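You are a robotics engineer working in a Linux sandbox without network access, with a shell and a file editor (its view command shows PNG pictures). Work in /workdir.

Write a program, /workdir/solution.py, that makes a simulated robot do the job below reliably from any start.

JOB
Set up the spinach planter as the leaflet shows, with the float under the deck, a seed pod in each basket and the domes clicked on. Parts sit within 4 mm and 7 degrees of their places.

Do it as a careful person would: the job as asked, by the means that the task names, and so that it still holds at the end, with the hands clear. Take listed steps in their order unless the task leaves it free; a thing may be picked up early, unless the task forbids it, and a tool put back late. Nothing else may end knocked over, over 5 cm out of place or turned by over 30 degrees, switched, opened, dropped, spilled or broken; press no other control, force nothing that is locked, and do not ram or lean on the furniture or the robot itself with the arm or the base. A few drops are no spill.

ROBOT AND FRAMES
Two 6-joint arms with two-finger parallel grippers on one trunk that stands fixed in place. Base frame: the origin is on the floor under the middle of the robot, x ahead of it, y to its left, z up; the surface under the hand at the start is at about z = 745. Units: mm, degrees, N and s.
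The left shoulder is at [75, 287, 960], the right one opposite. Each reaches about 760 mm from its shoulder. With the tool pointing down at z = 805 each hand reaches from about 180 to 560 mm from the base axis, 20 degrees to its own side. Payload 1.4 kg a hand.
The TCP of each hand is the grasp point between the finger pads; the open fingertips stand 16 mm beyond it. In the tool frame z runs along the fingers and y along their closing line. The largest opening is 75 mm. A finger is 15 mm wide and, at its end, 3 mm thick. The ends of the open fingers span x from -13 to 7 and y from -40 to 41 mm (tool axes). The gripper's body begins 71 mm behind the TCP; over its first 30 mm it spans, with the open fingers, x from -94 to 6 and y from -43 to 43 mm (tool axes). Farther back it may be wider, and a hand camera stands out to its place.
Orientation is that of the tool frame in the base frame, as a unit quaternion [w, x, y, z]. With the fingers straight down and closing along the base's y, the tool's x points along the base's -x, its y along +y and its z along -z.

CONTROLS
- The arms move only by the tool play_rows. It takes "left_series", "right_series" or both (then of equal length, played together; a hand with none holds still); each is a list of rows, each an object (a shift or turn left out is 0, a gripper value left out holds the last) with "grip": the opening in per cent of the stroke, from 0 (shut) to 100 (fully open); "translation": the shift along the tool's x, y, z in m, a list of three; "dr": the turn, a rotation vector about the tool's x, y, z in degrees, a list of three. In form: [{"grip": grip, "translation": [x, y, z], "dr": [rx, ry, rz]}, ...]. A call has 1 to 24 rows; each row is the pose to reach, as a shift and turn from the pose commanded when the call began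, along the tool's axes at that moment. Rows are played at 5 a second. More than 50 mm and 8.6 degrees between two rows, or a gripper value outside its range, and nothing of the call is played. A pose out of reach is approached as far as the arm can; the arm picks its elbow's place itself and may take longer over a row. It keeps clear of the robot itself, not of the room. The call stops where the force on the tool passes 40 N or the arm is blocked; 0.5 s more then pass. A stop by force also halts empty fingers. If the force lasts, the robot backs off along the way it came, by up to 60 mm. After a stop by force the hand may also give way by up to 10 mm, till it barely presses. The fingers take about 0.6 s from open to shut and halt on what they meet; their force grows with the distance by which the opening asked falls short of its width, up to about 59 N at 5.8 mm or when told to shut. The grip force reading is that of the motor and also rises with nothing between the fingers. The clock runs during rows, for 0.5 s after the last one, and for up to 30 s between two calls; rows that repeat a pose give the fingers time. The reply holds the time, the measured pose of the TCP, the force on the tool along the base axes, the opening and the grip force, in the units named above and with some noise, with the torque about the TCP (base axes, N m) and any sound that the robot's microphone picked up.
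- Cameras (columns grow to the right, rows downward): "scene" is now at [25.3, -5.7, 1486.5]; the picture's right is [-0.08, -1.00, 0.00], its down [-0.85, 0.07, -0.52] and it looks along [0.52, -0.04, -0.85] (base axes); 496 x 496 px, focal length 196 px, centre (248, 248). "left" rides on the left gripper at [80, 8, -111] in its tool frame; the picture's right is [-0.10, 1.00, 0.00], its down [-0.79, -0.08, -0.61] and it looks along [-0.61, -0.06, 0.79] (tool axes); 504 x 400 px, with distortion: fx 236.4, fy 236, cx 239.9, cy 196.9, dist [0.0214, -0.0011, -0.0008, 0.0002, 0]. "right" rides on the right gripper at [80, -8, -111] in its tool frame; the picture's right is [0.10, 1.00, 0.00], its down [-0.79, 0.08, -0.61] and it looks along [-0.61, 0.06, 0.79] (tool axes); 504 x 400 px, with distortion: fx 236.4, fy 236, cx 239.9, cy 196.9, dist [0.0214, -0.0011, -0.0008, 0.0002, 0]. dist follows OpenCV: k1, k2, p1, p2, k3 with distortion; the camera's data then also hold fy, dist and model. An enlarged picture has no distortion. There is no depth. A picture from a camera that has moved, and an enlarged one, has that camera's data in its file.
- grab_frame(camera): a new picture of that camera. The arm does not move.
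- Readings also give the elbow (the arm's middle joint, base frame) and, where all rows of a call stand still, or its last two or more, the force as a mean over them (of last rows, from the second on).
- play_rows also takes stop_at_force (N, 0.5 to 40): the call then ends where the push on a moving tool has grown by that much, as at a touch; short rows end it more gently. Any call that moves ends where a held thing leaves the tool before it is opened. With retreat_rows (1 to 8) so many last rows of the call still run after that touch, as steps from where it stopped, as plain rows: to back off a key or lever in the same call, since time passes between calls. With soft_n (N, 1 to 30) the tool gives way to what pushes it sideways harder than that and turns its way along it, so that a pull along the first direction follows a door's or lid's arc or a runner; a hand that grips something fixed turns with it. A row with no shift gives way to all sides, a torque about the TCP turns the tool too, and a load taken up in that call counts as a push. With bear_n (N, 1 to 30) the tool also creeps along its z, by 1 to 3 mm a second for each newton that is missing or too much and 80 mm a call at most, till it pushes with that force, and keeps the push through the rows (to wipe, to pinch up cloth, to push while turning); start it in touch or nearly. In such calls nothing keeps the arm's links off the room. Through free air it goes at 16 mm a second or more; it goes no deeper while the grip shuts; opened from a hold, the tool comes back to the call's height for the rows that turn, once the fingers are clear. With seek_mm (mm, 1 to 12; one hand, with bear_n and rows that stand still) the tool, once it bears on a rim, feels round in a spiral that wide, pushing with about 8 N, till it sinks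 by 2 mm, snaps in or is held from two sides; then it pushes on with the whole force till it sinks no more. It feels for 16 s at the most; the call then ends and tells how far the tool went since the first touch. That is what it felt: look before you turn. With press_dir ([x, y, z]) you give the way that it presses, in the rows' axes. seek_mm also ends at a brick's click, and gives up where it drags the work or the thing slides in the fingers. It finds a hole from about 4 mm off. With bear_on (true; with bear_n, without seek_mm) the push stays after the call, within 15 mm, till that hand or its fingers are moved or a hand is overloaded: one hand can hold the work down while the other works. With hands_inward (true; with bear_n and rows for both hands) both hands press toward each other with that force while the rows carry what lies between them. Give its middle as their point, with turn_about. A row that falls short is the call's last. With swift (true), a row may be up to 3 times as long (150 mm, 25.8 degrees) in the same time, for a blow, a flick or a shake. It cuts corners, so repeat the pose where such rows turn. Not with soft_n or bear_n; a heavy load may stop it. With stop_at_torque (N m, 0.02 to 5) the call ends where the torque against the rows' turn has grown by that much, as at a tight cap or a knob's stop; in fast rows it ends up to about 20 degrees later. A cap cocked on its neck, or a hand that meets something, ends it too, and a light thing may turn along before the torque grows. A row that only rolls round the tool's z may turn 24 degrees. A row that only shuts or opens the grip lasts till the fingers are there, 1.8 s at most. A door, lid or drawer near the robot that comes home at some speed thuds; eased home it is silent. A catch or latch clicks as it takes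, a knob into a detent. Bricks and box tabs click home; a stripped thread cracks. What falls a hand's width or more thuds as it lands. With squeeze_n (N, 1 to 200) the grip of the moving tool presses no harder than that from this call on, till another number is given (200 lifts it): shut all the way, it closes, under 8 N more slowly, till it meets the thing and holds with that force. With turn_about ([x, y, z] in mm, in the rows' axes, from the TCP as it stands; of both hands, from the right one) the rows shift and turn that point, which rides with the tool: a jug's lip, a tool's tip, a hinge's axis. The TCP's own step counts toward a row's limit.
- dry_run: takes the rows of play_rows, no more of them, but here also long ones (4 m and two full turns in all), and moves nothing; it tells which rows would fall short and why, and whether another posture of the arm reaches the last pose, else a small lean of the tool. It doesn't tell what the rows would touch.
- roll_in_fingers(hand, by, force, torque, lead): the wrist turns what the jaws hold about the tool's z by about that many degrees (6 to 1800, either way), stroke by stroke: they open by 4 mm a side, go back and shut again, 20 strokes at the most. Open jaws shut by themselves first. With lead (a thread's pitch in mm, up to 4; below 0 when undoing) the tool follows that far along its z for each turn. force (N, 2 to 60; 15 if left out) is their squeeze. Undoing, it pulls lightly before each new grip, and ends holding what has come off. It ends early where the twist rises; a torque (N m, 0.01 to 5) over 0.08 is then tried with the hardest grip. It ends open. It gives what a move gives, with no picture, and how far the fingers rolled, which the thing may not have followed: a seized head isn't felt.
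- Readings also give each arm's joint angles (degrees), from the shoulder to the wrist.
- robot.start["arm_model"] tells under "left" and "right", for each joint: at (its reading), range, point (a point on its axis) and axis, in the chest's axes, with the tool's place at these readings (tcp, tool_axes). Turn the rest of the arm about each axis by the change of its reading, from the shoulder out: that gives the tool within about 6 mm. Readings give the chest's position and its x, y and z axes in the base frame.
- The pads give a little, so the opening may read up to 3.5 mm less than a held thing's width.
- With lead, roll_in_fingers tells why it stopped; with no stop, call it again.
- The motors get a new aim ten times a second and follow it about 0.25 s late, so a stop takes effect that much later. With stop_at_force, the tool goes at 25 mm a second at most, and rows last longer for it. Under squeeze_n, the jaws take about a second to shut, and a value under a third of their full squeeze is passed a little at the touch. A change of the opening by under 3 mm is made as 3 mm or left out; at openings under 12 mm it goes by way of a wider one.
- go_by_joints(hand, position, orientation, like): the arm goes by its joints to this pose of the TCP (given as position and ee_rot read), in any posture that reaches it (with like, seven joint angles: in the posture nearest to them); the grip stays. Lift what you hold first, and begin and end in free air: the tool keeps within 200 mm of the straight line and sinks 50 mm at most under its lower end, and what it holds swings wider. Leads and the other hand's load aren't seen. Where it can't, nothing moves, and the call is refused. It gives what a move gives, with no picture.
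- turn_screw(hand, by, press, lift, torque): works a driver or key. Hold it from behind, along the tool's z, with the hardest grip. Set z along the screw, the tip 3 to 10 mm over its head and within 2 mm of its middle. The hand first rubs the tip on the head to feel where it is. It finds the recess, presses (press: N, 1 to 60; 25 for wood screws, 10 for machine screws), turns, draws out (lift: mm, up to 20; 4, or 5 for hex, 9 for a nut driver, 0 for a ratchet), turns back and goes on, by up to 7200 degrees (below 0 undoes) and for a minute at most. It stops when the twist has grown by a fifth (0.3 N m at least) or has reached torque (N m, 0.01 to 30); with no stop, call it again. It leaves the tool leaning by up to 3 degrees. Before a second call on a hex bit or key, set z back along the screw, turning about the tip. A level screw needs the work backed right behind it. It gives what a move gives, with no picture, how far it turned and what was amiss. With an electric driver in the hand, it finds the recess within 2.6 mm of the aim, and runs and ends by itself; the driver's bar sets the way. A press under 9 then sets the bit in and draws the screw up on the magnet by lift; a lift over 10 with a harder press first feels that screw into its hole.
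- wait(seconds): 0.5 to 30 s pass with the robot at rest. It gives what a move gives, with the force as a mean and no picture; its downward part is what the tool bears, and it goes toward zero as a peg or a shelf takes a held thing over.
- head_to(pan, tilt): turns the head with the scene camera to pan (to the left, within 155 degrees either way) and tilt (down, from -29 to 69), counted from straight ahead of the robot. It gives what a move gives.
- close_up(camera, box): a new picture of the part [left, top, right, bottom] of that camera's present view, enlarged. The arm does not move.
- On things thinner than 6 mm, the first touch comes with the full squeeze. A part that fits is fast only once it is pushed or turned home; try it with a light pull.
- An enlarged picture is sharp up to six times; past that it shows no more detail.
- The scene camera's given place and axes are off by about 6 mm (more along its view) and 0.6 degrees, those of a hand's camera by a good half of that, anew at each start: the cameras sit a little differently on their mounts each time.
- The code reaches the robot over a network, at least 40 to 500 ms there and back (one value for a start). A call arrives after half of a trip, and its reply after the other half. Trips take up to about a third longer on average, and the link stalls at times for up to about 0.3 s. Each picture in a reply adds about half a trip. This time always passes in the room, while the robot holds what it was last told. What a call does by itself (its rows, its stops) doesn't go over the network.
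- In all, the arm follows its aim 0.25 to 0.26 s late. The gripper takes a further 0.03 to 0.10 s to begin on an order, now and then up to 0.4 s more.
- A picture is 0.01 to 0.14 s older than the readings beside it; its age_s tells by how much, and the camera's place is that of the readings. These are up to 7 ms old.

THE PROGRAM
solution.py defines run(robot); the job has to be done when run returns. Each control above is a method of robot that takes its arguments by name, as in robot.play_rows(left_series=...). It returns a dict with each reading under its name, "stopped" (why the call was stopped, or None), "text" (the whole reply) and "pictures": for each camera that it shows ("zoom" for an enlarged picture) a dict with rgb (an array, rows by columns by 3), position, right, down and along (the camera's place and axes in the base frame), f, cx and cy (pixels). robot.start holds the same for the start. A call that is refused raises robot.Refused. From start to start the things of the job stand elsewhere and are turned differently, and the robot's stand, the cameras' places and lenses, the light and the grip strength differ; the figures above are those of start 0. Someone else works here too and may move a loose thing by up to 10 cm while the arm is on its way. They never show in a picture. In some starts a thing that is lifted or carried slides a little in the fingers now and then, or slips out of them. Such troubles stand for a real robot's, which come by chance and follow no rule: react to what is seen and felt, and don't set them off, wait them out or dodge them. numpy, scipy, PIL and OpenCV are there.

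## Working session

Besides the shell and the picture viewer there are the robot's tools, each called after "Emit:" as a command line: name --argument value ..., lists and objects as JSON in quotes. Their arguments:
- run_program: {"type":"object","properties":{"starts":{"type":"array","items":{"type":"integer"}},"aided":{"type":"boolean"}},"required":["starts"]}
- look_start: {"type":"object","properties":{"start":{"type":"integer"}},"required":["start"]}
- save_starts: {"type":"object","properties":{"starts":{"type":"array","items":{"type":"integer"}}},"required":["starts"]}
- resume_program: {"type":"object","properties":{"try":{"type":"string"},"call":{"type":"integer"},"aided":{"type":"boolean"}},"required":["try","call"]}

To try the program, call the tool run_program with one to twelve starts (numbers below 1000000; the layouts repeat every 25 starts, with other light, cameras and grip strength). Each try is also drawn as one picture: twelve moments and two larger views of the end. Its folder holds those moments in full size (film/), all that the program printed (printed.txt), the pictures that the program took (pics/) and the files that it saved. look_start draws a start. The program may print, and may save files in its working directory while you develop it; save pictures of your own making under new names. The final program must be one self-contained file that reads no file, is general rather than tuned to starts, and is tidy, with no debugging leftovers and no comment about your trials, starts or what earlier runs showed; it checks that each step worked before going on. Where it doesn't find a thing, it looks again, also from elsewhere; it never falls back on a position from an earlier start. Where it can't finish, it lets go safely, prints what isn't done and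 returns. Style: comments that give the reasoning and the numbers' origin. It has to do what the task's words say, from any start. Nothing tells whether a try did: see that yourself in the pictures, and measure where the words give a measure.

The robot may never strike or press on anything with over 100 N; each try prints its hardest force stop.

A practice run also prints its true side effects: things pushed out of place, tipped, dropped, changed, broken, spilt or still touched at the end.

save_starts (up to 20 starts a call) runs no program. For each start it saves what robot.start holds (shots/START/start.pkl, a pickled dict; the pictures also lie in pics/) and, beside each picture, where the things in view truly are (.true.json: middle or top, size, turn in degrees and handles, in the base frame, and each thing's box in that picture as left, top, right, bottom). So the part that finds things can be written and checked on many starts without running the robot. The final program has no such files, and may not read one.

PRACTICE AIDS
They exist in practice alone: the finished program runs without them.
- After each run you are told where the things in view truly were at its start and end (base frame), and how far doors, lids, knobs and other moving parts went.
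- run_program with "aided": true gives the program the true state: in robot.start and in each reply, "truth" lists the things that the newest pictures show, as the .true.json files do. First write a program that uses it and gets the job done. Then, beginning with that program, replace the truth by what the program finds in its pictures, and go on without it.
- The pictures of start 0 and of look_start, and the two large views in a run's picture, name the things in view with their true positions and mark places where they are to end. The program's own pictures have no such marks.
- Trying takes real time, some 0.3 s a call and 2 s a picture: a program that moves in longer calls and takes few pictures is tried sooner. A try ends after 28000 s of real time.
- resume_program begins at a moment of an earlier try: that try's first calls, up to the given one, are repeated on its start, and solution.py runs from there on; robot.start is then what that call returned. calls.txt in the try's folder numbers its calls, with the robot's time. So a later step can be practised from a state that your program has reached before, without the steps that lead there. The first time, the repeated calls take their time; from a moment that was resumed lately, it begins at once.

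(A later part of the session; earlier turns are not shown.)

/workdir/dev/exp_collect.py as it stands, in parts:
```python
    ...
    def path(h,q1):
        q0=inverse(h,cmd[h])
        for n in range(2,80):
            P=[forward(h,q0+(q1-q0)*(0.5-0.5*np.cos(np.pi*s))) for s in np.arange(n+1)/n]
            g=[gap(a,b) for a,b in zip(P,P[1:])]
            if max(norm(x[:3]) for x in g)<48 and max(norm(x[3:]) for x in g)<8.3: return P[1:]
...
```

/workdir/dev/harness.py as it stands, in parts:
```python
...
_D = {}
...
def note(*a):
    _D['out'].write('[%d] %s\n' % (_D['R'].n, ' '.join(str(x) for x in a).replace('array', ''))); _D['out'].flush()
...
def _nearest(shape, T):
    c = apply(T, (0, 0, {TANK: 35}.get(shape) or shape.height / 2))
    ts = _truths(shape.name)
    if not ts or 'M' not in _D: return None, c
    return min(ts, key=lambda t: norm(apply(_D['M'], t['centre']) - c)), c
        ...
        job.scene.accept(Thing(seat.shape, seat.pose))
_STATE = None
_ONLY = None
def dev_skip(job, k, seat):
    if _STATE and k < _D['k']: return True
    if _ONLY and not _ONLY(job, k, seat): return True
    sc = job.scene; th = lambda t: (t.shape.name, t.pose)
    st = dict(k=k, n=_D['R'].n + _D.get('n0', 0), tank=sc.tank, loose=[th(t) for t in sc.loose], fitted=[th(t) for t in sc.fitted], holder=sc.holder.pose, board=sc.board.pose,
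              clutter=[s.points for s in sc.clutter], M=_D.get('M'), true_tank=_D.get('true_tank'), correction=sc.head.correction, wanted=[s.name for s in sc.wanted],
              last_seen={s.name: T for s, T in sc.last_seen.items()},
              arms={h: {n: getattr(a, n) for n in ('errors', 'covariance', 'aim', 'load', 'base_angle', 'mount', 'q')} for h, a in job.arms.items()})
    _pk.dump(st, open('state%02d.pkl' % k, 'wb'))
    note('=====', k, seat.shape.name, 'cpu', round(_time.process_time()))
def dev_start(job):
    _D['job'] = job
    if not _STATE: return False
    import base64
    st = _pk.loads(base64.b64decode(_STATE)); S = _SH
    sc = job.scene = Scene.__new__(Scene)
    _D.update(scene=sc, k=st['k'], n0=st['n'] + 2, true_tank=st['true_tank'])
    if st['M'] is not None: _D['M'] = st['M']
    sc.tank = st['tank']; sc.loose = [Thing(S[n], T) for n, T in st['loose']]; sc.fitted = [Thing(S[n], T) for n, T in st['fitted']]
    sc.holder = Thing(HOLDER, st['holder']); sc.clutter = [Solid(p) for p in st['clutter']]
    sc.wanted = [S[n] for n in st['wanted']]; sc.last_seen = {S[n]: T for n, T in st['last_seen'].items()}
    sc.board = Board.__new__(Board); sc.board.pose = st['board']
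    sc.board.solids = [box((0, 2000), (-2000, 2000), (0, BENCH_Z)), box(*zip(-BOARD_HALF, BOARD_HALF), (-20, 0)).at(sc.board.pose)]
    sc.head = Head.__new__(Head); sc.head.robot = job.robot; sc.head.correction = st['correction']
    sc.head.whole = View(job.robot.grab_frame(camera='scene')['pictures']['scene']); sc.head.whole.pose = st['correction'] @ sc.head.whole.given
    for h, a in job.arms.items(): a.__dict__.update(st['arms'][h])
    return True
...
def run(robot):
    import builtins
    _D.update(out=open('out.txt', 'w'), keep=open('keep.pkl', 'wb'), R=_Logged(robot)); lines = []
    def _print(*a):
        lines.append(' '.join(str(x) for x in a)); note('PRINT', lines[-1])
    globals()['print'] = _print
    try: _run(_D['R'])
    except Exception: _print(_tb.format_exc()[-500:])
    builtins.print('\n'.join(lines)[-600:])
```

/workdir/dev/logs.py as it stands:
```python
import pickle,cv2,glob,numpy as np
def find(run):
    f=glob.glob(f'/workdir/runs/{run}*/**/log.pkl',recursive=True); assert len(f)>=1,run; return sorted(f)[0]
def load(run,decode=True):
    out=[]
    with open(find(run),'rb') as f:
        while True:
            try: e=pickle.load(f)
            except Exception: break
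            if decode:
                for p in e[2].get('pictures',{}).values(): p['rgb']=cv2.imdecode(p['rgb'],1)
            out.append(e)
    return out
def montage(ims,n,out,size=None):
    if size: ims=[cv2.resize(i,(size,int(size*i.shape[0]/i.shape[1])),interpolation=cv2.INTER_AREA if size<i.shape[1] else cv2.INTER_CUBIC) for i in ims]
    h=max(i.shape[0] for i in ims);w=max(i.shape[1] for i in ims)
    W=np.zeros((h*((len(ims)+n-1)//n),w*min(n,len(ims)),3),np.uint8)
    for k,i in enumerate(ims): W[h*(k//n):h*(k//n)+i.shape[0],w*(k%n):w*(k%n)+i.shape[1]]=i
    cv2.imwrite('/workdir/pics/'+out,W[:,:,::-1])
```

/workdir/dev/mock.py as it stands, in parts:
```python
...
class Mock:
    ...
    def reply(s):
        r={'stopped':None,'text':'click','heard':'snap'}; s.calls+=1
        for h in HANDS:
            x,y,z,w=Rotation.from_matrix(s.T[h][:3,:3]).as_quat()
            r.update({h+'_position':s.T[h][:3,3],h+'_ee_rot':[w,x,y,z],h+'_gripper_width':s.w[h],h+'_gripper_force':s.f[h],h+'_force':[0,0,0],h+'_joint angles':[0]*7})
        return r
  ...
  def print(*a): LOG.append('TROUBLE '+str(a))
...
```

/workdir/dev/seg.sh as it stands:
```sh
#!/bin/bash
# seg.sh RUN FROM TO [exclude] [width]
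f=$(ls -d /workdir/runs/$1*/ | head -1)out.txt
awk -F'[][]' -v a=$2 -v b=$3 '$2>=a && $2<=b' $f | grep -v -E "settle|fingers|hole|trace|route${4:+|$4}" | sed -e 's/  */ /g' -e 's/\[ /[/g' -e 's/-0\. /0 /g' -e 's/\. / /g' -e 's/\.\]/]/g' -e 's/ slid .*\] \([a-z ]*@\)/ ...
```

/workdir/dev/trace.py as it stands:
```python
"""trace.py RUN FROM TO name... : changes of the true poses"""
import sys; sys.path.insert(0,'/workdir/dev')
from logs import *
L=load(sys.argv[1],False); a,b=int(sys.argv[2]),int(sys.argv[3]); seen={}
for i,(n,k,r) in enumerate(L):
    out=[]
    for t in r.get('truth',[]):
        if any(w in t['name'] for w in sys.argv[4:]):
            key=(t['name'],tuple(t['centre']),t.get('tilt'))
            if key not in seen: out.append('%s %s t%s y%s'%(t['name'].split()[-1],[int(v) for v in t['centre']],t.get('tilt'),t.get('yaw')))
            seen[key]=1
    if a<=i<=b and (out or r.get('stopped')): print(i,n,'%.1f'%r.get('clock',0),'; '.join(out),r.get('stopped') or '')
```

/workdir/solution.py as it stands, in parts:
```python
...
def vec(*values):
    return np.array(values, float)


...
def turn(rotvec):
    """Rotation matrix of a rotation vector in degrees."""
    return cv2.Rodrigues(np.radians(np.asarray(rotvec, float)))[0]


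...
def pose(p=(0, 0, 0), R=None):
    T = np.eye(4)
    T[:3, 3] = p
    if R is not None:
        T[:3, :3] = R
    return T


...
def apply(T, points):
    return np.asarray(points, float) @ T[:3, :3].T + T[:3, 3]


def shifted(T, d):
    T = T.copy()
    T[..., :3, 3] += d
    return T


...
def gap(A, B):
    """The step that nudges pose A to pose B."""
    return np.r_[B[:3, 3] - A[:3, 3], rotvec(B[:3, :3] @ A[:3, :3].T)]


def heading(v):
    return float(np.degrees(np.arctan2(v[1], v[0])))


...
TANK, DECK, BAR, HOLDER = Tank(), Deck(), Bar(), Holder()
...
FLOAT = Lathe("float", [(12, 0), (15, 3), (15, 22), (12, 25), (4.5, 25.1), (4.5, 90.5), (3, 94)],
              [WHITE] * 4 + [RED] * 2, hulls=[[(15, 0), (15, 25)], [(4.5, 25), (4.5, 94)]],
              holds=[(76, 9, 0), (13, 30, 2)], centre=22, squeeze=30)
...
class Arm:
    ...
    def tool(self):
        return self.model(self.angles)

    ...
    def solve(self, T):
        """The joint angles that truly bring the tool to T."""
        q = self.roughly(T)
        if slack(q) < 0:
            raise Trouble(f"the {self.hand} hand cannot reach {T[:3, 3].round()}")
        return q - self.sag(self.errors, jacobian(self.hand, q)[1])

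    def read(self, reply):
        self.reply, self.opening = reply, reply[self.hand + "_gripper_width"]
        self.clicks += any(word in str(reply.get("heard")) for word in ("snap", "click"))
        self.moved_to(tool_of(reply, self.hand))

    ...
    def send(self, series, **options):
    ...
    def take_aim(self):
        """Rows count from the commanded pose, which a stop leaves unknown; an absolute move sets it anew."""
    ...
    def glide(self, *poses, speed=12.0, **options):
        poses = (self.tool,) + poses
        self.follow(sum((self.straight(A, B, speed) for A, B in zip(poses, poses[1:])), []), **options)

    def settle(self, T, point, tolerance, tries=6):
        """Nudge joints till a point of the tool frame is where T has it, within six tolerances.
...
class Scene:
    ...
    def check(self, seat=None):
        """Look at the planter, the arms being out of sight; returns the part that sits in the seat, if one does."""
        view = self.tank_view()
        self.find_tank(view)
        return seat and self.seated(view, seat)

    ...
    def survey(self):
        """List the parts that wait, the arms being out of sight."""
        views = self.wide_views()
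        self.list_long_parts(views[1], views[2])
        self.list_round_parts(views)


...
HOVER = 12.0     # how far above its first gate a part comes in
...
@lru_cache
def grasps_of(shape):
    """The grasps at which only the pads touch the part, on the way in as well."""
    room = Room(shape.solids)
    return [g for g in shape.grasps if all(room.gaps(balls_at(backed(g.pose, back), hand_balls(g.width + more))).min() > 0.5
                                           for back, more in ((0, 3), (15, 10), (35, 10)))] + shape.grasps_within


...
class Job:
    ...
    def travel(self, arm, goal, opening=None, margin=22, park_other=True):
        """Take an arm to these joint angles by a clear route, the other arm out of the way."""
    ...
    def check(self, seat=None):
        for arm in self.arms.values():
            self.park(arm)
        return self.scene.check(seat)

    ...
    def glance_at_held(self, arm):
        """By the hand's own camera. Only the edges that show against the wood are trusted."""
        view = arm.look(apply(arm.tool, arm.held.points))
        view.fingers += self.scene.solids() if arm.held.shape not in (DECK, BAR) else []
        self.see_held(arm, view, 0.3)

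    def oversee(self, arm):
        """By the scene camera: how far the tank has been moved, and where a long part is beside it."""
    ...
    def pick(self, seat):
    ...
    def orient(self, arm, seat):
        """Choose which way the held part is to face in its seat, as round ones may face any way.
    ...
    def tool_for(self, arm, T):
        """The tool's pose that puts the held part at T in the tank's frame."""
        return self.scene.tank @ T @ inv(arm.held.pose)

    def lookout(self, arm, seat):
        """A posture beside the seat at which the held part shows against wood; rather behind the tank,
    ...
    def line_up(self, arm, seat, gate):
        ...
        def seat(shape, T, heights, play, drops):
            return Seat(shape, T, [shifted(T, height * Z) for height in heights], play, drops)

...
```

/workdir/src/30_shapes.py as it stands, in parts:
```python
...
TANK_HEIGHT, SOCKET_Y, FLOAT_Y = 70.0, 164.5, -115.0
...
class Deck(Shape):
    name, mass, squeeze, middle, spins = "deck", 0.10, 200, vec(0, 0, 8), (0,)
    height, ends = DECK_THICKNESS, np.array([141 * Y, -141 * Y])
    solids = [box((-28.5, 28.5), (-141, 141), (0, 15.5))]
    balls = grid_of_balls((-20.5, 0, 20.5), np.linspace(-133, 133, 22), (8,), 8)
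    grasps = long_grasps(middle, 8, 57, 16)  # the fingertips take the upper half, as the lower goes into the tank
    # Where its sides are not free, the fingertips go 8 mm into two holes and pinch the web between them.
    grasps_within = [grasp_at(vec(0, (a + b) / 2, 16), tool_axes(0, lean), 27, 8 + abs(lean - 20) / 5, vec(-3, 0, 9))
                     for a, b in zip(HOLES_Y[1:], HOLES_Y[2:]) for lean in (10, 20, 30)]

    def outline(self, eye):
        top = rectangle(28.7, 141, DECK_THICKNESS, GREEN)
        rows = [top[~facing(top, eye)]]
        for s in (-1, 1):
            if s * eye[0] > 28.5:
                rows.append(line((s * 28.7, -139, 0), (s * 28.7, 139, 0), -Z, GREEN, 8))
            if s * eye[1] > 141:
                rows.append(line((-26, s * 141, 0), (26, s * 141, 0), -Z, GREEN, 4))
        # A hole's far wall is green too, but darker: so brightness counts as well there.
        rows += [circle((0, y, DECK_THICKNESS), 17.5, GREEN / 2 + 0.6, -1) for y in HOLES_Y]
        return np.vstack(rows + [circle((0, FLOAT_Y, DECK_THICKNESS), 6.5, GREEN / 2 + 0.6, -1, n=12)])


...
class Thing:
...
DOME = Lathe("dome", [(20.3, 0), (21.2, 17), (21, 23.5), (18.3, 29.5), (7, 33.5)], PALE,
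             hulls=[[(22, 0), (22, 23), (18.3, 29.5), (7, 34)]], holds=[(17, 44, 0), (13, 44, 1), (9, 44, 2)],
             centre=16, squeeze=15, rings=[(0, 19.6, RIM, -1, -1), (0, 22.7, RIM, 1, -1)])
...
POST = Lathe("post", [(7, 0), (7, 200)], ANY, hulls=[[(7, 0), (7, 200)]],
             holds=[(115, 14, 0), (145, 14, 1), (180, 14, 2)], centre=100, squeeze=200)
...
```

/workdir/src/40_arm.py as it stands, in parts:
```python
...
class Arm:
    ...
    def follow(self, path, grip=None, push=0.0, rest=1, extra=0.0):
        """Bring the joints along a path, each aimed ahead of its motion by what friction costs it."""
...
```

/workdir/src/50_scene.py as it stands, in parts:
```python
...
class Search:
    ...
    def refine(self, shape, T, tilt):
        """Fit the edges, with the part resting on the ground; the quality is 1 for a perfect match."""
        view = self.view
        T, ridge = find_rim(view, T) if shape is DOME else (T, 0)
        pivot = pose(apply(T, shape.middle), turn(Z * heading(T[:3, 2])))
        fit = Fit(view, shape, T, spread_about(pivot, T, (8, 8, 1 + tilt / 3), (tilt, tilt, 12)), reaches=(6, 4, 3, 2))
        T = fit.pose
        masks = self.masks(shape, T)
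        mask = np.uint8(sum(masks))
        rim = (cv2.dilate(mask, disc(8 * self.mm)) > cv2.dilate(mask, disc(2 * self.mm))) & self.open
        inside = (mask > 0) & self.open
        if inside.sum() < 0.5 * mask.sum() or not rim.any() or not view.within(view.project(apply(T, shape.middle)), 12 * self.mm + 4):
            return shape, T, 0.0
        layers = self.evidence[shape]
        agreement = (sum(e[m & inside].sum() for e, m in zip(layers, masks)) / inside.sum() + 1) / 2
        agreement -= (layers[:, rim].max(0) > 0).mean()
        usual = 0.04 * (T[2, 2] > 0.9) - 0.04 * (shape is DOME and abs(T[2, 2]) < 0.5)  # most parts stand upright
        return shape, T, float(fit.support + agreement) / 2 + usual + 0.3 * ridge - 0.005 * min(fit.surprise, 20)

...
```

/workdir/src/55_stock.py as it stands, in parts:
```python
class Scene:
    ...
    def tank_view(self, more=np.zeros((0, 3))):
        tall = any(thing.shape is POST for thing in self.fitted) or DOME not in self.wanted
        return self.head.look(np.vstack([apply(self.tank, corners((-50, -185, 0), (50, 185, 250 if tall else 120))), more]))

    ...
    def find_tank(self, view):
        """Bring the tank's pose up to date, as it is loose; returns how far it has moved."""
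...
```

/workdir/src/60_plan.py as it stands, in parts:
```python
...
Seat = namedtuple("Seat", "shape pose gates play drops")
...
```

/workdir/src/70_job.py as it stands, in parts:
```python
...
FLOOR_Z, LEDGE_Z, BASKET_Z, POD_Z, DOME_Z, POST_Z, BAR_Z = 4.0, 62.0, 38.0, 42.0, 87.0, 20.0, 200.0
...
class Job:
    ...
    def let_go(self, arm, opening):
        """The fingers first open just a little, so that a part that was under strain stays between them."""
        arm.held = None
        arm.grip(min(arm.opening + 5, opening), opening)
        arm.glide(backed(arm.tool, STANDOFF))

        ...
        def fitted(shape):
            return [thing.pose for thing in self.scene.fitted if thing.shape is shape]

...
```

```bash
cd /workdir && dev/seg.sh 015_start4 404 530 "survey|close|reach|plan|again|place q" 135 | head -48; python3 dev/trace.py 015_start4 400 440 dome deck | cut -c1-150 | head -30
```

```text
[406] grip [-0.5 1.1 0.3 -0.1 -0.1 0 ] width 43.4 44
[410] held 0.76 0.38 38 5.5 [0.8 1.5 1.6 0.8 -1 0 ] dome@[384 -85 895] t1 ERR [-1.9 0.2 -0.1] t3
[413] MOVED 70.0 [0.71, 0.65] 0.88 [341.7 -74.2 757.1] [0 0 4.9]
[416] lined [0.4 0.8] 0.6
[417] lower [0.4 0 ] [-0.2, 0.0, 1.0] dome@[337 -24 871] t0 ERR [-2.3 -0.4 -0.2] t2
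[418] lined [0.4 0 ] 0.6
[419] lower [0.7 5 ] [0.5, 1.1, 4.5] dome@[337 -23 867] t0 ERR [-2.3 0 -0.2] t0
[422] held 0.98 0.92 42 1.0 [-0.2 0 0.1 0.4 -0.4 0 ] dome@[399 -19 897] t1 ERR [-1.9 -1 -0.2] t0
[426] lined [0.2 0.2] 0.6
[427] lower [0.2 0.6] [0.5, -0.5, 0.2] dome@[337 -24 871] t0 ERR [-2.6 -0.7 0.4] t1
[428] lined [0.2 0.6] 0.6
[429] lower [0.6 4.9] [1.3, 0.5, 4.4] dome@[337 -24 867] t0 ERR [-3 -0.6 -0.3] t1
[435] seated dome 0.31 0.1 18 4.8 [4.1 0.3 0.1 0 0.2 0 ] free 0.37 [4.7 0.2 0.5 -0.9 -1.3 0 ] TRUE (([4.1, 50.8, 107 ]), 8, -31.0)
[440] MOVED 38.0 [0.32, 0.43] 0.75 [535.8 -57.6 759 ] [-0.3 1 4.4]
[448] grip [-0.5 0.6 -1.4 0.2 0.1 0.1] width 42.5 44
[452] held 1.0 1.0 40 10.3 [0.3 -0.1 -1.7 0.8 -0.5 0 ] dome@[397 -16 893] t1 ERR [-1.7 -5.3 7.8] t1
[462] lined [24.7 11.2] 0.6
[465] held 0.98 0.95 47 5.8 [-0.6 0.2 -0.9 0.4 0.4 0 ] dome@[277 -29 893] t1 ERR [0.5 -3.9 6.5] t1
[475] lined [21.4 13.1] 1.2
[478] held 0.22 0.22 11 8.1 [0.8 0.8 0.5 -0.3 0 0 ] dome@[281 -27 894] t0 ERR [2.2 -7.2 0.5] t14
[488] lined [8.2 12.9] 0.8
[491] held 0.72 0.51 38 0.5 [0 0.6 -0.8 0.3 0.3 0.1] dome@[445 -14 895] t1 ERR [1.1 -3.2 2.2] t22
[501] seated dome 0.42 0.18 25 25.2 [9.4 -1.4 0.3 0 0.7 0 ] free 0.41 [10.2 -1.6 0.8 -0.4 -0.3 0 ] TRUE (([11.1, 48.1, 105 ]), 18, -3.0
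[513] grip [0.1 0.5 0.3 -0.2 -0.3 -0.2] width 42.3 44
[515] SLIDE dome [-5.7 -0.4 -1.2] [397.0, -16.0, 886.0] 1
[516] held 0.89 0.72 39 3.9 [0.9 -0.9 -0.1 -0.8 -0.3 0 ] dome@[398 -17 895] t1 ERR [-7.6 5.9 9.2] t1
[518] HEARD thud, thud None
[520] lined [0.4 0.2] 0.3
[521] lower [0.7 4.7] [1.3, -0.2, 4.6] dome@[338 -23 875] t0 ERR [-7.4 4.9 8.4] t1
[528] lined [0.7 4.5] 0.3
[529] lower [1.9 12.1] [2.0, 0.5, 8.9] dome@[339 -23 874] t0 ERR [-7.3 4.5 7.9] t6
[530] PRINT GAVE UP a dome is still not in its place
[530] PRINT Traceback (most recent call last):
406 play_rows 709.1 dome [417, -531, 768] t18 y157.0 
407 play_rows 710.8 dome [417, -531, 784] t18 y157.0 
408 play_rows 716.4 deck [334, -69, 827] t0 y-84.0; dome [448, -219, 869] t6 y-104.0; dome [259, -496, 762] t0 y140.0; dome [323, 38, 861] t0 y-55.0 
409 play_rows 719.5 dome [378, -78, 895] t3 y-52.0 
414 play_rows 722.6 dome [332, -17, 894] t2 y-31.0 
415 play_rows 724.1 dome [332, -17, 884] t2 y-31.0 
417 play_rows 726.0 dome [331, -17, 871] t2 y-31.0 
419 play_rows 727.8 dome [331, -17, 867] t0 y-31.0 
420 play_rows 729.9 dome [332, -16, 899] t1 y-31.0 
421 play_rows 732.2 dome [392, -11, 897] t0 y-31.0 
424 play_rows 734.7 dome [331, -18, 893] t1 y-31.0 
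425 play_rows 736.2 dome [331, -17, 883] t1 y-31.0 
427 play_rows 738.1 dome [331, -17, 871] t1 y-31.0 
429 play_rows 739.8 dome [331, -17, 867] t1 y-31.0 
431 play_rows 741.9 dome [333, -17, 864] t8 y-31.0 
```

```bash
cd /workdir && cat > resume.sh <<'E'
#!/bin/bash
# resume.sh "RUN:K RUN:K" [extra.py] -> dev build that goes on from those checkpoints; prints the call numbers
cd /workdir
cat src/*.py dev/harness.py $2 > solution.py
python3 - <<P
import pickle,base64,sys
sys.path.insert(0,'dev'); from logs import load
S={}
for a in "$1".split():
    run,k=a.split(':'); b=open('runs/%s/state%02d.pkl'%(run,int(k)),'rb').read(); st=pickle.loads(b); n=st['n']
    L=load(run,False); m=n-st.get('n0',0); clock=[r['clock'] for _,_,r in L[:m+1] if 'clock' in r][-1]
    print(run,'call',n,'clock',clock); S[clock]=base64.b64encode(b)
open('solution.py','a').write('\n_STATES = %r\n'%S)
P
python3 -m py_compile solution.py
E
python3 - <<'P'
def sub(f,a,b,n=1):
    s=open(f).read(); assert a in s,(f,a); open(f,'w').write(s.replace(a,b,n))
h='/workdir/dev/harness.py'
sub(h,"_STATE = None\n","_STATE = _STATES = None\n")
sub(h,"    import builtins\n","    import builtins\n    global _STATE\n    if _STATES: _STATE = _STATES[min(_STATES, key=lambda c: abs(c - robot.start['clock']))]\n")
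sub(h,"st = dict(k=k, ","st = dict(k=k, n0=_D.get('n0', 0), ")
sub(h,"n0=st['n'] + 2,","n0=st['n'],")
sub('/workdir/src/50_scene.py',"        pivot = pose(apply(T, shape.middle), turn(Z * heading(T[:3, 2])))\n","        pivot, tilt = pose(apply(T, shape.middle), turn(Z * heading(T[:3, 2]))), tilt + 5 * (ridge > 0.2)\n")
P
cat > dev/exp_seek.py <<'P'
def _seek(job, arm, **opt):
    down = arm.tool[:3, :3].T @ -Z
    try: arm.send([{}] * 3, press_dir=down.tolist(), **opt)
    except Trouble as e: note('EXP trouble', e)
    note('EXP text', arm.reply['text'][:260].replace('\n', ' '))
def _true(shape, T):
    t, c = _nearest(shape, T); return (t['centre'], t['tilt'], t['yaw']) if t else None
def dev_fill(job, seat):
    sc = job.scene
    if seat.shape is DECK: DECK.grasps = DECK.grasps_within; grasps_of.cache_clear(); DECK.grasps_within = [g for g in DECK.grasps]; globals()['grasps_of'] = lambda s: s.grasps
    job.check(); sc.survey(); arm = job.pick(seat)
    job.orient(arm, seat); job.travel(arm, job.lookout(arm, seat)); job.glance_at_held(arm); job.oversee(arm); job.orient(arm, seat)
    job.travel(arm, arm.solve(job.tool_for(arm, shifted(seat.gates[0], HOVER * Z))), margin=8)
    arm.glide(job.tool_for(arm, seat.gates[0]), speed=8); job.line_up(arm, seat, seat.gates[0])
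    arm.glide(job.tool_for(arm, seat.gates[-1]), speed=6)
    offs = [(0, 0), (2.5, 0), (-2.5, 0), (0, 2.5), (0, -2.5), (2.5, 2.5), (-2.5, -2.5), (1.2, 0), (-1.2, 0), (0, 1.2), (0, -1.2)]
    for off in offs:
        gate = shifted(seat.gates[-1], (*off, 0)); goal = shifted(seat.pose, (*off, -2))
        arm.settle(job.tool_for(arm, gate), arm.held.pose[:3, 3], vec(.7, .7, 2, .6, 1, .3 if seat.shape is DECK else 5))
        rel = lambda: gap(sc.tank @ seat.pose, arm.tool @ arm.held.pose)[[0, 1, 2, 3, 4]]
        a = rel(); arm.glide(job.tool_for(arm, goal), speed=6); b = rel()
        note('EXP', off, 'gate', a[:3], 'down', b, _true(seat.shape, arm.tool @ arm.held.pose))
        if b[2] > 3.5:
            t0 = arm.reply['clock']; _seek(job, arm, bear_n=6, seek_mm=4)
            if not arm.held: return
            note('EXP   sought', rel(), _true(seat.shape, arm.tool @ arm.held.pose), round(arm.reply['clock'] - t0), _true(DECK if seat.shape is not DECK else FLOAT, sc.tank))
            arm.take_aim()
        arm.glide(job.tool_for(arm, shifted(gate, 3 * Z)), speed=6)
        note('EXP   moved', round(job.oversee(arm), 1))
    raise SystemError
P
./resume.sh "015_start0:10 015_start3:1" dev/exp_seek.py; sed -n '82,84p' runs/015_start3/calls.txt | cut -c1-100
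```

```text
015_start0 call 321 clock 534.2
015_start3 call 83 clock 172.3
82 172.3 s play_rows
83 172.5 s close_up
84 172.9 s close_up
```

Emit:
resume_program --try "015_start3" --call 83 --aided true

```text
start 3: the program ran to its end; ended at 189 s after 14 calls; force stops 0; side effects: sp deck is still touched; picture: runs/016_start3/film.png
truly, at the start (base frame, mm): water float middle [413.0, -335.0, 792.0], turned 29.0 degrees; planter deck middle [516.0, 70.0, 775.0], turned -90.0 degrees; net basket middle [432.0, 389.0, 784.0], turned 165.0 degrees; spinach seed pod middle [331.0, 359.0, 776.0], turned -87.0 degrees; net basket middle [558.0, 479.0, 772.0], turned -66.0 degrees; spinach seed pod middle [544.0, 362.0, 788.0], turned -52.0 degrees; net basket middle [645.0, 301.0, 784.0], turned -177.0 degrees; spinach seed pod middle [374.0, 367.0, 788.0], turned 67.0 degrees; net basket middle [374.0, 468.0, 772.0], turned -124.0 degrees; lamp post middle [616.0, -178.0, 857.0], turned -90.0 degrees; lamp post middle [616.0, -252.0, 857.0], turned -90.0 degrees; grow light bar middle [611.0, 70.0, 776.0], turned -90.0 degrees; grow dome middle [543.0, -203.0, 774.0], turned 116.0 degrees; grow dome middle [427.0, -260.0, 774.0], turned -36.0 degrees; grow dome middle [471.0, -175.0, 774.0], turned -90.0 degrees; grow dome middle [579.0, -381.0, 762.0], turned 13.0 degrees
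truly, at the end (base frame, mm): water float middle [416.0, -44.0, 808.0], turned 30.0 degrees; planter deck middle [516.0, 70.0, 775.0], turned -90.0 degrees; net basket middle [645.0, 301.0, 784.0], turned -177.0 degrees; net basket middle [374.0, 468.0, 772.0], turned -124.0 degrees; spinach seed pod middle [571.0, 300.0, 788.0], turned -170.0 degrees; lamp post middle [616.0, -178.0, 857.0], turned -90.0 degrees; lamp post middle [616.0, -252.0, 857.0], turned -90.0 degrees; grow light bar middle [611.0, 70.0, 776.0], turned -90.0 degrees; grow dome middle [543.0, -203.0, 774.0], turned 116.0 degrees; grow dome middle [427.0, -260.0, 774.0], turned -36.0 degrees; grow dome middle [471.0, -175.0, 774.0], turned -90.0 degrees; grow dome middle [579.0, -381.0, 762.0], turned 13.0 degrees; oak board middle [506.0, 70.0, 771.0], turned -90.0 degrees; planter tank middle [416.0, 70.0, 792.0], turned -90.0 degrees; planter leaflet middle [830.0, 103.0, 878.0], turned -92.0 degrees
t)  # dev
    ~~~~~~~~^^^^^^^^^^^
  File "solution.py", line 2252, in dev_fill
    job.check(); sc.survey(); arm = job.pick(seat)
                                    ~~~~~~~~^^^^^^
  File "solution.py", line 1870, in pick
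    self.take(arm, shape, grasp, stance.tool)
    ~~~~~~~~~^^^^^^^^^^^^^^^^^^^^^^^^^^^^^^^^
  File "solution.py", line 1887, in take
    raise Trouble(f"the fingers closed to {arm.opening:.0f} mm on the {shape.name}")
<run_path>.Trouble: the fingers closed to 20 mm on the deck
```

Emit:
resume_program --try "015_start0" --call 321 --aided true

```text
start 0: the program ran to its end; ended at 668 s after 127 calls; force stops 0; side effects: sp dome2 is still touched; picture: runs/017_start0/film.png
truly, at the start (base frame, mm): water float middle [438.0, -433.0, 792.0], turned 54.0 degrees; planter deck middle [466.0, -30.0, 775.0], turned -90.0 degrees; net basket middle [419.0, 388.0, 772.0], turned 54.0 degrees; spinach seed pod middle [572.0, 224.0, 788.0], turned -98.0 degrees; net basket middle [373.0, 297.0, 784.0], turned 168.0 degrees; spinach seed pod middle [608.0, 366.0, 776.0], turned -117.0 degrees; net basket middle [343.0, 195.0, 784.0], turned -90.0 degrees; spinach seed pod middle [339.0, 361.0, 776.0], turned -12.0 degrees; net basket middle [437.0, 196.0, 784.0], turned 77.0 degrees; spinach seed pod middle [279.0, 240.0, 776.0], turned -165.0 degrees; lamp post middle [566.0, -278.0, 857.0], turned -90.0 degrees; lamp post middle [566.0, -352.0, 857.0], turned -90.0 degrees; grow light bar middle [580.0, -3.0, 776.0], turned 89.0 degrees; grow dome middle [432.0, -291.0, 774.0], turned 20.0 degrees; grow dome middle [325.0, -444.0, 762.0], turned 106.0 degrees; grow dome middle [326.0, -339.0, 774.0], turned 171.0 degrees
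truly, at the end (base frame, mm): planter deck middle [366.0, -31.0, 827.0], turned -90.0 degrees; net basket middle [367.0, -91.0, 822.0], turned 24.0 degrees; spinach seed pod middle [366.0, 21.0, 830.0], turned -144.0 degrees; net basket middle [367.0, -35.0, 822.0], turned 153.0 degrees; spinach seed pod middle [363.0, 75.0, 830.0], turned -170.0 degrees; net basket middle [364.0, 75.0, 822.0], turned -105.0 degrees; spinach seed pod middle [367.0, -91.0, 830.0], turned -43.0 degrees; net basket middle [365.0, 21.0, 822.0], turned 47.0 degrees; spinach seed pod middle [366.0, -35.0, 830.0], turned -178.0 degrees; lamp post middle [566.0, -278.0, 857.0], turned -90.0 degrees; lamp post middle [566.0, -352.0, 857.0], turned -90.0 degrees; grow light bar middle [580.0, -3.0, 776.0], turned 89.0 degrees; grow dome middle [365.0, 73.0, 878.0], turned -129.0 degrees; grow dome middle [507.0, -354.0, 774.0], turned 115.0 degrees; planter tank middle [366.0, -30.0, 792.0], turned -90.0 degrees; oak board middle [456.0, -30.0, 771.0], turned -90.0 degrees
Traceback (most recent call last):
  File "solution.py", line 2239, in run
    try: _run(_D['R'])
         ~~~~^^^^^^^^^
  File "solution.py", line 2124, in run
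    dev_fill(job, seat)  # dev
    ~~~~~~~~^^^^^^^^^^^
  File "solution.py", line 2271, in dev_fill
    raise SystemError
SystemError
```

```bash
cd /workdir; grep EXP runs/017_start0/out.txt | sed -e 's/  */ /g' -e 's/\[ /[/g' | cut -c1-330; dev/seg.sh 016_start3 0 20 survey; grep fingers runs/016_start3/out.txt
```

```text
[30] EXP (0, 0) gate [-0.2 -0.1 10.7] down [0.2 0.1 0.4 0.2 -0.2] ([367.0, 76.0, 862.0], 1, -135.0)
[32] EXP moved 0.6
[39] EXP (2.5, 0) gate [1.8 -0.9 9.1] down [3.2 1.8 3.3 0.8 -0.1] ([370.0, 78.0, 866.0], 4, -135.0)
[41] EXP moved 0.6
[48] EXP (-2.5, 0) gate [-2.4 0.9 10. ] down [-0.7 0.8 1.6 0.2 -0.7] ([365.0, 77.0, 863.0], 4, -135.0)
[50] EXP moved 0.6
[57] EXP (0, 2.5) gate [-0.4 2.6 8.4] down [0.9 3.2 4.2 0.1 -0.2] ([367.0, 80.0, 867.0], 4, -135.0)
[58] EXP trouble right arm: stopped in row 3 (right hand): it sank and bears again, or is held from two sides; the commanded pose is now the measured one
[58] EXP text clock: 601.8 left_position: [75.8, 511.1, 1041.6] left_ee_rot: [0.075, -0.673, 0.732, 0.07] left_force: [-0.5, 0.8, 1.0] left_mean force: [0.21, 0.79, 0.21] left_wrist_torque: [0.0, 0.02, -0.02] left_gripper_width: 42.2 left_gripper_force: 0.1 left_joint angle
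[58] EXP sought [3. 5.6 -0.8 1. -1. ] ([370.0, 82.0, 863.0], 15, -133.0) 5 ([366.0, -30.0, 827.0], 0, -90.0)
[61] EXP moved 0.6
[68] EXP (0, -2.5) gate [-0.5 -2.2 9.1] down [2.4 0.8 8.2 1.1 -0.9] ([369.0, 78.0, 872.0], 15, -132.0)
[69] EXP trouble right arm: stopped in row 3 (right hand): it sank and bears again, or is held from two sides; the commanded pose is now the measured one
[69] EXP text clock: 614.4 left_position: [75.9, 511.1, 1041.6] left_ee_rot: [0.075, -0.673, 0.732, 0.07] left_force: [-0.6, 0.0, 0.6] left_mean force: [-0.19, 0.05, -0.12] left_wrist_torque: [-0.01, 0.02, 0.01] left_gripper_width: 42.2 left_gripper_force: 0.0 left_joint an
[69] EXP sought [-0.8 -2. 1. 0.9 -0.4] ([364.0, 73.0, 866.0], 4, -130.0) 3 ([366.0, -30.0, 827.0], 0, -90.0)
[72] EXP moved 0.6
[79] EXP (2.5, 2.5) gate [3.1 2.5 10. ] down [2.2 3.4 -2.3 0.3 0.1] ([369.0, 79.0, 863.0], 4, -130.0)
[81] EXP moved 0.7
[88] EXP (-2.5, -2.5) gate [-3. -3. 9.1] down [-2.9 -1.9 2.9 0.1 -0.1] ([363.0, 74.0, 868.0], 3, -130.0)
[90] EXP moved 0.6
[96] EXP (1.2, 0) gate [0.8 -0.4 9.8] down [1.4 0.2 -0.6 0.1 -0.1] ([367.0, 76.0, 865.0], 3, -129.0)
[98] EXP moved 0.7
[105] EXP (-1.2, 0) gate [-2.5 -1.6 10.4] down [-1.4 0.7 1.7 0.1 0.1] ([365.0, 75.0, 867.0], 2, -129.0)
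[107] EXP moved 0.6
[114] EXP (0, 1.2) gate [-0.5 0.9 9.4] down [-0.7 1.1 -2.7 -0.1 0.2] ([364.0, 77.0, 863.0], 2, -129.0)
[116] EXP moved 0.7
[123] EXP (0, -1.2) gate [-0.7 -1.8 6.4] down [-0.9 -0.4 -2.6 0.1 0.1] ([365.0, 75.0, 863.0], 2, -129.0)
[125] EXP moved 0.5
[1] ===== 1 deck cpu 0
[5] plan left 12.8 [512.8 74.7 775 ] tilt 0 q [-26 52 74 36 -8 -21] 47 hold [-1.3 23.1 16.6] 20
[7] again deck 1.0 1.0 166 [-0.7 0.8 0.3 0.1 0.2 0.2]
[7] again [(1.1, 'deck@[512 75 775] t0 ERR [0 0.1 0.3] t0')]
[7] plan left 11.4 [512.2 75.5 775.3] tilt 0 q [-26 52 74 37 -8 -21] 47 hold [-1.3 23.1 16.6] 20
[9] close 1.0 1.0 129 1.0 [-0.2 -0.5 1 -0.2 -0.1 -0.2] deck@[512 75 776] t0 ERR [-0.2 -0.4 1.4] t0
[10] reach [-0.6 0.7 0.3 0.2 0.3 0.2]
[12] grip [-0.5 0.9 0.6 0.2 0.1 0.2] width 20.1 27
[12] PRINT t) # dev
[12] fingers (0,) 20.1 52.4
    raise Trouble(f"the fingers closed to {arm.opening:.0f} mm on the {shape.name}")
<run_path>.Trouble: the fingers closed to 20 mm on the deck
```

```bash
cd /workdir && sed -i 's/tool_axes(0, lean), 27, 8 + abs/tool_axes(0, lean), 21.5, 8 + abs/' src/30_shapes.py && cat > dev/exp_seek.py <<'P'
def _seek(job, arm, **opt):
    down = arm.tool[:3, :3].T @ -Z
    try: arm.send([{}] * 3, press_dir=down.tolist(), **opt)
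    except Trouble as e: note('EXP trouble', str(e)[40:120])
def _true(shape, T):
    t, c = _nearest(shape, T); return (t['centre'], t['tilt'], t['yaw']) if t else None
def _wiggle(job, arm, T, radius):
    a = np.radians(np.arange(0, 721, 40)); r = radius * np.minimum(1, np.minimum(np.arange(len(a)) + 1, np.arange(len(a))[::-1]) / 3)
    arm.follow([arm.solve(job.tool_for(arm, shifted(T, (q * np.cos(b), q * np.sin(b), 0)))) for q, b in zip(r, a)])
def _trials(job, seat, offs, how):
    sc = job.scene
    job.check(); sc.survey(); arm = job.pick(seat)
    for off in offs:
        job.orient(arm, seat); job.travel(arm, job.lookout(arm, seat)); job.glance_at_held(arm)
        if seat.shape is DECK: job.oversee(arm)
        else: note('EXP   moved', round(sc.find_tank(sc.tank_view()) if 0 else 0, 1))
        job.orient(arm, seat)
        job.travel(arm, arm.solve(job.tool_for(arm, shifted(seat.gates[0], HOVER * Z))), margin=8)
        arm.glide(job.tool_for(arm, seat.gates[0]), speed=8)
        if len(seat.gates) > 1:
            arm.settle(job.tool_for(arm, seat.gates[0]), arm.held.pose[:3, 3], vec(1, 1, 2, .6, 1, .3 if seat.shape is DECK else 5), 3)
        gate = shifted(seat.gates[-1], (*off, 0)); goal = shifted(seat.pose, (*off, 0))
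        arm.glide(job.tool_for(arm, gate), speed=6)
        arm.settle(job.tool_for(arm, gate), arm.held.pose[:3, 3], vec(1, 1, 2, .6, 1, .3 if seat.shape is DECK else 5), 3)
        rel = lambda: gap(sc.tank @ seat.pose, arm.tool @ arm.held.pose)[:3]
        tr = lambda: _true(seat.shape, arm.tool @ arm.held.pose)
        a = rel(); low = {DECK: 3, DOME: 0, POST: 45}[seat.shape]
        arm.glide(job.tool_for(arm, shifted(goal, low * Z)), speed=6)
        note('EXP', off, 'gate', a, 'down', rel(), tr())
        if how == 'seek': _seek(job, arm, bear_n=4, seek_mm=5); note('EXP   sought', rel(), tr()); arm.take_aim()
        else:
            _wiggle(job, arm, shifted(goal, low * Z), how); note('EXP   wiggled', rel(), tr())
            arm.glide(job.tool_for(arm, shifted(goal, (low - 3) * Z)), speed=6); note('EXP   pushed', rel(), tr(), _true(DECK if seat.shape is not DECK else FLOAT, sc.tank))
        if off is not offs[-1]: arm.glide(shifted(arm.tool, (25 if seat.shape is not DECK else 50) * Z), speed=6)
    return arm
def dev_fill(job, seat):
    offs = [(0, 0), (3, 0), (-3, 0), (0, 3), (0, -3), (2.5, 2.5), (-2.5, -2.5)]
    if seat.shape is DECK:
        DECK.grasps = DECK.grasps_within; globals()['grasps_of'] = lambda s: s.grasps
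        arm = _trials(job, seat, offs, 4); job.let_go(arm, 45); job.check(seat); raise SystemError
    arm = _trials(job, seat, offs, 4); job.let_go(arm, 60); job.check(seat)
    job.scene.fitted.append(Thing(DOME, seat.pose))
    T = pose((0, -SOCKET_Y, POST_Z)); seat = Seat(POST, T, [shifted(T, 55 * Z)], 1.5, (2,))
    arm = _trials(job, seat, offs[:5], 'seek'); raise SystemError
P
./resume.sh "015_start0:10 015_start3:1" dev/exp_seek.py
```

```text
015_start0 call 321 clock 534.2
015_start3 call 83 clock 172.3
```

Emit:
resume_program --try "015_start3" --call 83 --aided true

```text
start 3: the program ran to its end; ended at 339 s after 102 calls; force stops 0; side effects: none; picture: runs/018_start3/film.png
truly, at the start (base frame, mm): water float middle [413.0, -335.0, 792.0], turned 29.0 degrees; planter deck middle [516.0, 70.0, 775.0], turned -90.0 degrees; net basket middle [432.0, 389.0, 784.0], turned 165.0 degrees; spinach seed pod middle [331.0, 359.0, 776.0], turned -87.0 degrees; net basket middle [558.0, 479.0, 772.0], turned -66.0 degrees; spinach seed pod middle [544.0, 362.0, 788.0], turned -52.0 degrees; net basket middle [645.0, 301.0, 784.0], turned -177.0 degrees; spinach seed pod middle [374.0, 367.0, 788.0], turned 67.0 degrees; net basket middle [374.0, 468.0, 772.0], turned -124.0 degrees; lamp post middle [616.0, -178.0, 857.0], turned -90.0 degrees; lamp post middle [616.0, -252.0, 857.0], turned -90.0 degrees; grow light bar middle [611.0, 70.0, 776.0], turned -90.0 degrees; grow dome middle [543.0, -203.0, 774.0], turned 116.0 degrees; grow dome middle [427.0, -260.0, 774.0], turned -36.0 degrees; grow dome middle [471.0, -175.0, 774.0], turned -90.0 degrees; grow dome middle [579.0, -381.0, 762.0], turned 13.0 degrees
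truly, at the end (base frame, mm): water float middle [416.0, -50.0, 809.0], turned 29.0 degrees; planter deck middle [417.0, 61.0, 831.0], turned -90.0 degrees; net basket middle [432.0, 389.0, 784.0], turned 165.0 degrees; spinach seed pod middle [331.0, 359.0, 776.0], turned -87.0 degrees; net basket middle [558.0, 479.0, 772.0], turned -66.0 degrees; spinach seed pod middle [544.0, 362.0, 788.0], turned -52.0 degrees; net basket middle [645.0, 301.0, 784.0], turned -177.0 degrees; spinach seed pod middle [374.0, 367.0, 788.0], turned 67.0 degrees; net basket middle [374.0, 468.0, 772.0], turned -124.0 degrees; spinach seed pod middle [571.0, 300.0, 788.0], turned -170.0 degrees; lamp post middle [616.0, -178.0, 857.0], turned -90.0 degrees; lamp post middle [616.0, -252.0, 857.0], turned -90.0 degrees; grow light bar middle [611.0, 70.0, 776.0], turned -90.0 degrees; grow dome middle [543.0, -203.0, 774.0], turned 116.0 degrees; grow dome middle [427.0, -260.0, 774.0], turned -36.0 degrees; grow dome middle [471.0, -175.0, 774.0], turned -90.0 degrees
Traceback (most recent call last):
  File "solution.py", line 2239, in run
    try: _run(_D['R'])
         ~~~~^^^^^^^^^
  File "solution.py", line 2124, in run
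    dev_fill(job, seat)  # dev
    ~~~~~~~~^^^^^^^^^^^
  File "solution.py", line 2281, in dev_fill
    arm = _trials(job, seat, offs, 4); job.let_go(arm, 45); job.check(seat); raise SystemError
                                                                             ^^^^^^^^^^^^^^^^^
SystemError
```

Emit:
resume_program --try "015_start0" --call 321 --aided true

```text
start 0: the program ran to its end; ended at 875 s after 181 calls; force stops 0; side effects: sp post1 is still touched; picture: runs/019_start0/film.png
truly, at the start (base frame, mm): water float middle [438.0, -433.0, 792.0], turned 54.0 degrees; planter deck middle [466.0, -30.0, 775.0], turned -90.0 degrees; net basket middle [419.0, 388.0, 772.0], turned 54.0 degrees; spinach seed pod middle [572.0, 224.0, 788.0], turned -98.0 degrees; net basket middle [373.0, 297.0, 784.0], turned 168.0 degrees; spinach seed pod middle [608.0, 366.0, 776.0], turned -117.0 degrees; net basket middle [343.0, 195.0, 784.0], turned -90.0 degrees; spinach seed pod middle [339.0, 361.0, 776.0], turned -12.0 degrees; net basket middle [437.0, 196.0, 784.0], turned 77.0 degrees; spinach seed pod middle [279.0, 240.0, 776.0], turned -165.0 degrees; lamp post middle [566.0, -278.0, 857.0], turned -90.0 degrees; lamp post middle [566.0, -352.0, 857.0], turned -90.0 degrees; grow light bar middle [580.0, -3.0, 776.0], turned 89.0 degrees; grow dome middle [432.0, -291.0, 774.0], turned 20.0 degrees; grow dome middle [325.0, -444.0, 762.0], turned 106.0 degrees; grow dome middle [326.0, -339.0, 774.0], turned 171.0 degrees
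truly, at the end (base frame, mm): water float middle [391.0, -145.0, 808.0], turned 74.0 degrees; planter deck middle [380.0, -32.0, 827.0], turned -85.0 degrees; net basket middle [386.0, -92.0, 822.0], turned 28.0 degrees; spinach seed pod middle [375.0, 20.0, 830.0], turned -138.0 degrees; net basket middle [380.0, -37.0, 822.0], turned 158.0 degrees; net basket middle [370.0, 74.0, 822.0], turned -104.0 degrees; spinach seed pod middle [387.0, -92.0, 830.0], turned -38.0 degrees; net basket middle [375.0, 19.0, 822.0], turned 53.0 degrees; spinach seed pod middle [380.0, -36.0, 830.0], turned -168.0 degrees; lamp post middle [353.0, -198.0, 848.0], turned -96.0 degrees; lamp post middle [566.0, -352.0, 857.0], turned -90.0 degrees; grow light bar middle [580.0, -3.0, 776.0], turned 89.0 degrees; grow dome middle [432.0, -291.0, 774.0], turned 20.0 degrees; grow dome middle [370.0, 73.0, 862.0], turned -129.0 degrees; grow dome middle [326.0, -339.0, 774.0], turned 171.0 degrees; planter tank middle [381.0, -32.0, 792.0], turned -85.0 degrees
Traceback (most recent call last):
  File "solution.py", line 2239, in run
    try: _run(_D['R'])
         ~~~~^^^^^^^^^
  File "solution.py", line 2124, in run
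    dev_fill(job, seat)  # dev
    ~~~~~~~~^^^^^^^^^^^
  File "solution.py", line 2285, in dev_fill
    arm = _trials(job, seat, offs[:5], 'seek'); raise SystemError
                                                ^^^^^^^^^^^^^^^^^
SystemError
```

```bash
cd /workdir; for r in 018_start3 019_start0; do echo $r; grep -E "EXP|seated" runs/$r/out.txt | grep -v moved | sed -e 's/  */ /g' -e 's/\[ /[/g' -e 's/\.0\([],)]\)/\1/g' -e 's/EXP //' | cut -c1-130; done
```

```text
018_start3
[23] (0, 0) gate [-0.5 -0.6 10.2] down [-0.6 -0.5 6.8] ([416, 69, 833], 1, -90)
[24] wiggled [-0.2 0.4 2.6] ([416, 69, 828], 1, -90)
[25] pushed [-0.4 0. 1.3] ([417, 70, 827], 0, -90) ([416, -44, 808], 0, 30)
[36] (3, 0) gate [2.6 0. 11.5] down [4. -1.2 8.4] ([421, 68, 835], 1, -90)
[37] wiggled [5.3 -1.4 9.2] ([422, 68, 835], 1, -90)
[38] pushed [5. -1.3 8.6] ([422, 68, 835], 2, -90) ([419, -45, 809], 4, 30)
[49] (-3, 0) gate [-3.3 0.6 12.6] down [-2. -0.5 7.9] ([415, 69, 834], 1, -90)
[50] wiggled [-1.9 -0.3 4.2] ([415, 69, 829], 1, -90)
[51] pushed [-1.7 -0.2 1.8] ([415, 69, 828], 1, -90) ([416, -44, 808], 0, 30)
[63] (0, 3) gate [-0.3 2.8 12.1] down [1.2 2.2 8.1] ([418, 72, 834], 1, -90)
[64] wiggled [-0.2 1.2 2. ] ([417, 71, 827], 0, -90)
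[65] pushed [-0.1 1.3 1.9] ([417, 71, 827], 0, -90) ([416, -44, 808], 0, 30)
[73] (0, -3) gate [-0.4 -3.2 11.4] down [1.8 -5. 8.9] ([418, 63, 835], 1, -90)
[74] wiggled [0.8 -7.5 7.6] ([417, 60, 833], 1, -90)
[75] pushed [0.6 -7.8 5.8] ([417, 60, 832], 2, -90) ([416, -51, 810], 8, 30)
[83] (2.5, 2.5) gate [2. 2.6 12.2] down [3.4 1.8 8.3] ([421, 72, 835], 1, -90)
[84] wiggled [7.1 0.8 8.5] ([423, 70, 834], 2, -90)
[85] pushed [6.6 0.4 7.9] ([423, 70, 834], 2, -90) ([420, -44, 809], 5, 30)
[93] (-2.5, -2.5) gate [-3. -2.1 12.2] down [0.3 -5.7 8.2] ([417, 64, 834], 1, -90)
[94] wiggled [-0.1 -7.5 7.4] ([416, 61, 833], 2, -90)
[95] pushed [-0.3 -8.4 5.5] ([417, 61, 832], 2, -90) ([416, -50, 809], 7, 29)
[100] seated deck 0.37 0.05 65 5.0 [2.8 -2.5 0.1 -0.5 -0.4 0.6] free 0.95 [-0.1 -9.4 5.5 -1.9 0.9 -0.2] TRUE (([1.2, -9. , 74. ]),
019_start0
[26] (0, 0) gate [-0.8 -1.2 8.1] down [0.5 -0.3 1.7] ([366, 76, 864], 1, -135)
[27] wiggled [-1.5 1.3 0.7] ([365, 77, 863], 1, -135)
[28] pushed [0.6 0.5 0. ] ([365, 77, 862], 2, -135) ([366, -29, 827], 0, -90)
[37] (3, 0) gate [2.8 0.3 10.9] down [2.3 0.5 0.5] ([367, 76, 863], 2, -135)
[38] wiggled [2.1 -0.3 1.3] ([367, 76, 863], 2, -135)
[39] pushed [2.7 0.7 -0.3] ([368, 77, 862], 1, -135) ([366, -30, 827], 0, -90)
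[52] (-3, 0) gate [-3.7 -0.5 8. ] down [-1.9 -0.2 4.4] ([362, 76, 867], 1, -135)
[53] wiggled [-4.5 1.4 5. ] ([361, 77, 867], 1, -135)
[54] pushed [-3. 0.6 4.3] ([361, 77, 867], 1, -135) ([366, -30, 827], 0, -90)
[65] (0, 3) gate [-0.2 3.5 9.5] down [1.2 3.9 4.5] ([365, 81, 867], 0, -134)
[66] wiggled [0.1 3.7 4.6] ([365, 80, 867], 0, -135)
[67] pushed [1. 3.5 4.1] ([365, 80, 867], 0, -135) ([366, -30, 827], 0, -90)
[77] (0, -3) gate [-0.7 -4.2 8.9] down [0.3 -2.7 5. ] ([365, 73, 867], 0, -135)
[78] wiggled [1.2 -1.3 2.3] ([366, 74, 864], 1, -135)
[79] pushed [-0. -0.4 -0.1] ([366, 75, 862], 1, -135) ([366, -31, 827], 0, -90)
[89] (2.5, 2.5) gate [2.8 2.6 9.6] down [3.4 2.9 4.3] ([368, 79, 867], 1, -135)
[90] wiggled [2.5 2.2 2.5] ([368, 78, 865], 3, -134)
[91] pushed [2.2 3.2 0.2] ([368, 78, 863], 3, -134) ([366, -30, 827], 0, -90)
[104] (-2.5, -2.5) gate [-3. -3.1 8. ] down [-2.6 -3.1 4.8] ([362, 73, 867], 0, -135)
[105] wiggled [-2.2 -3.5 4.4] ([363, 72, 867], 0, -135)
[106] pushed [-0.8 0.5 -0.7] ([365, 76, 862], 0, -134) ([366, -30, 827], 0, -90)
[112] seated dome 0.26 0.08 19 5.9 [-0.9 -4.4 -0.1 0.2 -0.2 0. ] free 0.34 [-0.2 -5.4 -1.2 -2.7 -2.2 0. ] TRUE (([-0.6, 105.9, 105
[133] (0, 0) gate [0.5 0.3 55.2] down [2.1 1. 46.2] ([365, -195, 922], 1, -90)
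[134] sought [3.4 -1.4 0.5] ([363, -194, 877], 2, -92)
[145] (3, 0) gate [2. -1.8 54.1] down [4.2 -0.6 50.1] ([367, -195, 927], 3, -92)
[146] sought [3.4 -3.7 49.3] ([364, -190, 927], 6, -92)
[157] (-3, 0) gate [-2.3 1.2 54. ] down [-2.2 0.4 48.9] ([359, -192, 926], 11, -92)
[158] trouble : it sank and bears again, or is held from two sides; the commanded pose is now 
[158] sought [-15.9 -4. -21.7] ([344, -189, 855], 14, -93)
[167] (0, 3) gate [-0.4 2.8 54. ] down [0.9 3.7 46.3] ([362, -187, 924], 18, -94)
[168] trouble : it sank and bears again, or is held from two sides; the commanded pose is now 
[168] sought [-13.4 -4.3 -22.7] ([350, -188, 854], 17, -93)
[177] (0, -3) gate [-0.8 -2.9 54.6] down [-3.1 -4.4 41.6] ([359, -194, 919], 20, -94)
[178] sought [-13.1 -12.5 -30.2] ([353, -198, 848], 27, -96)
```

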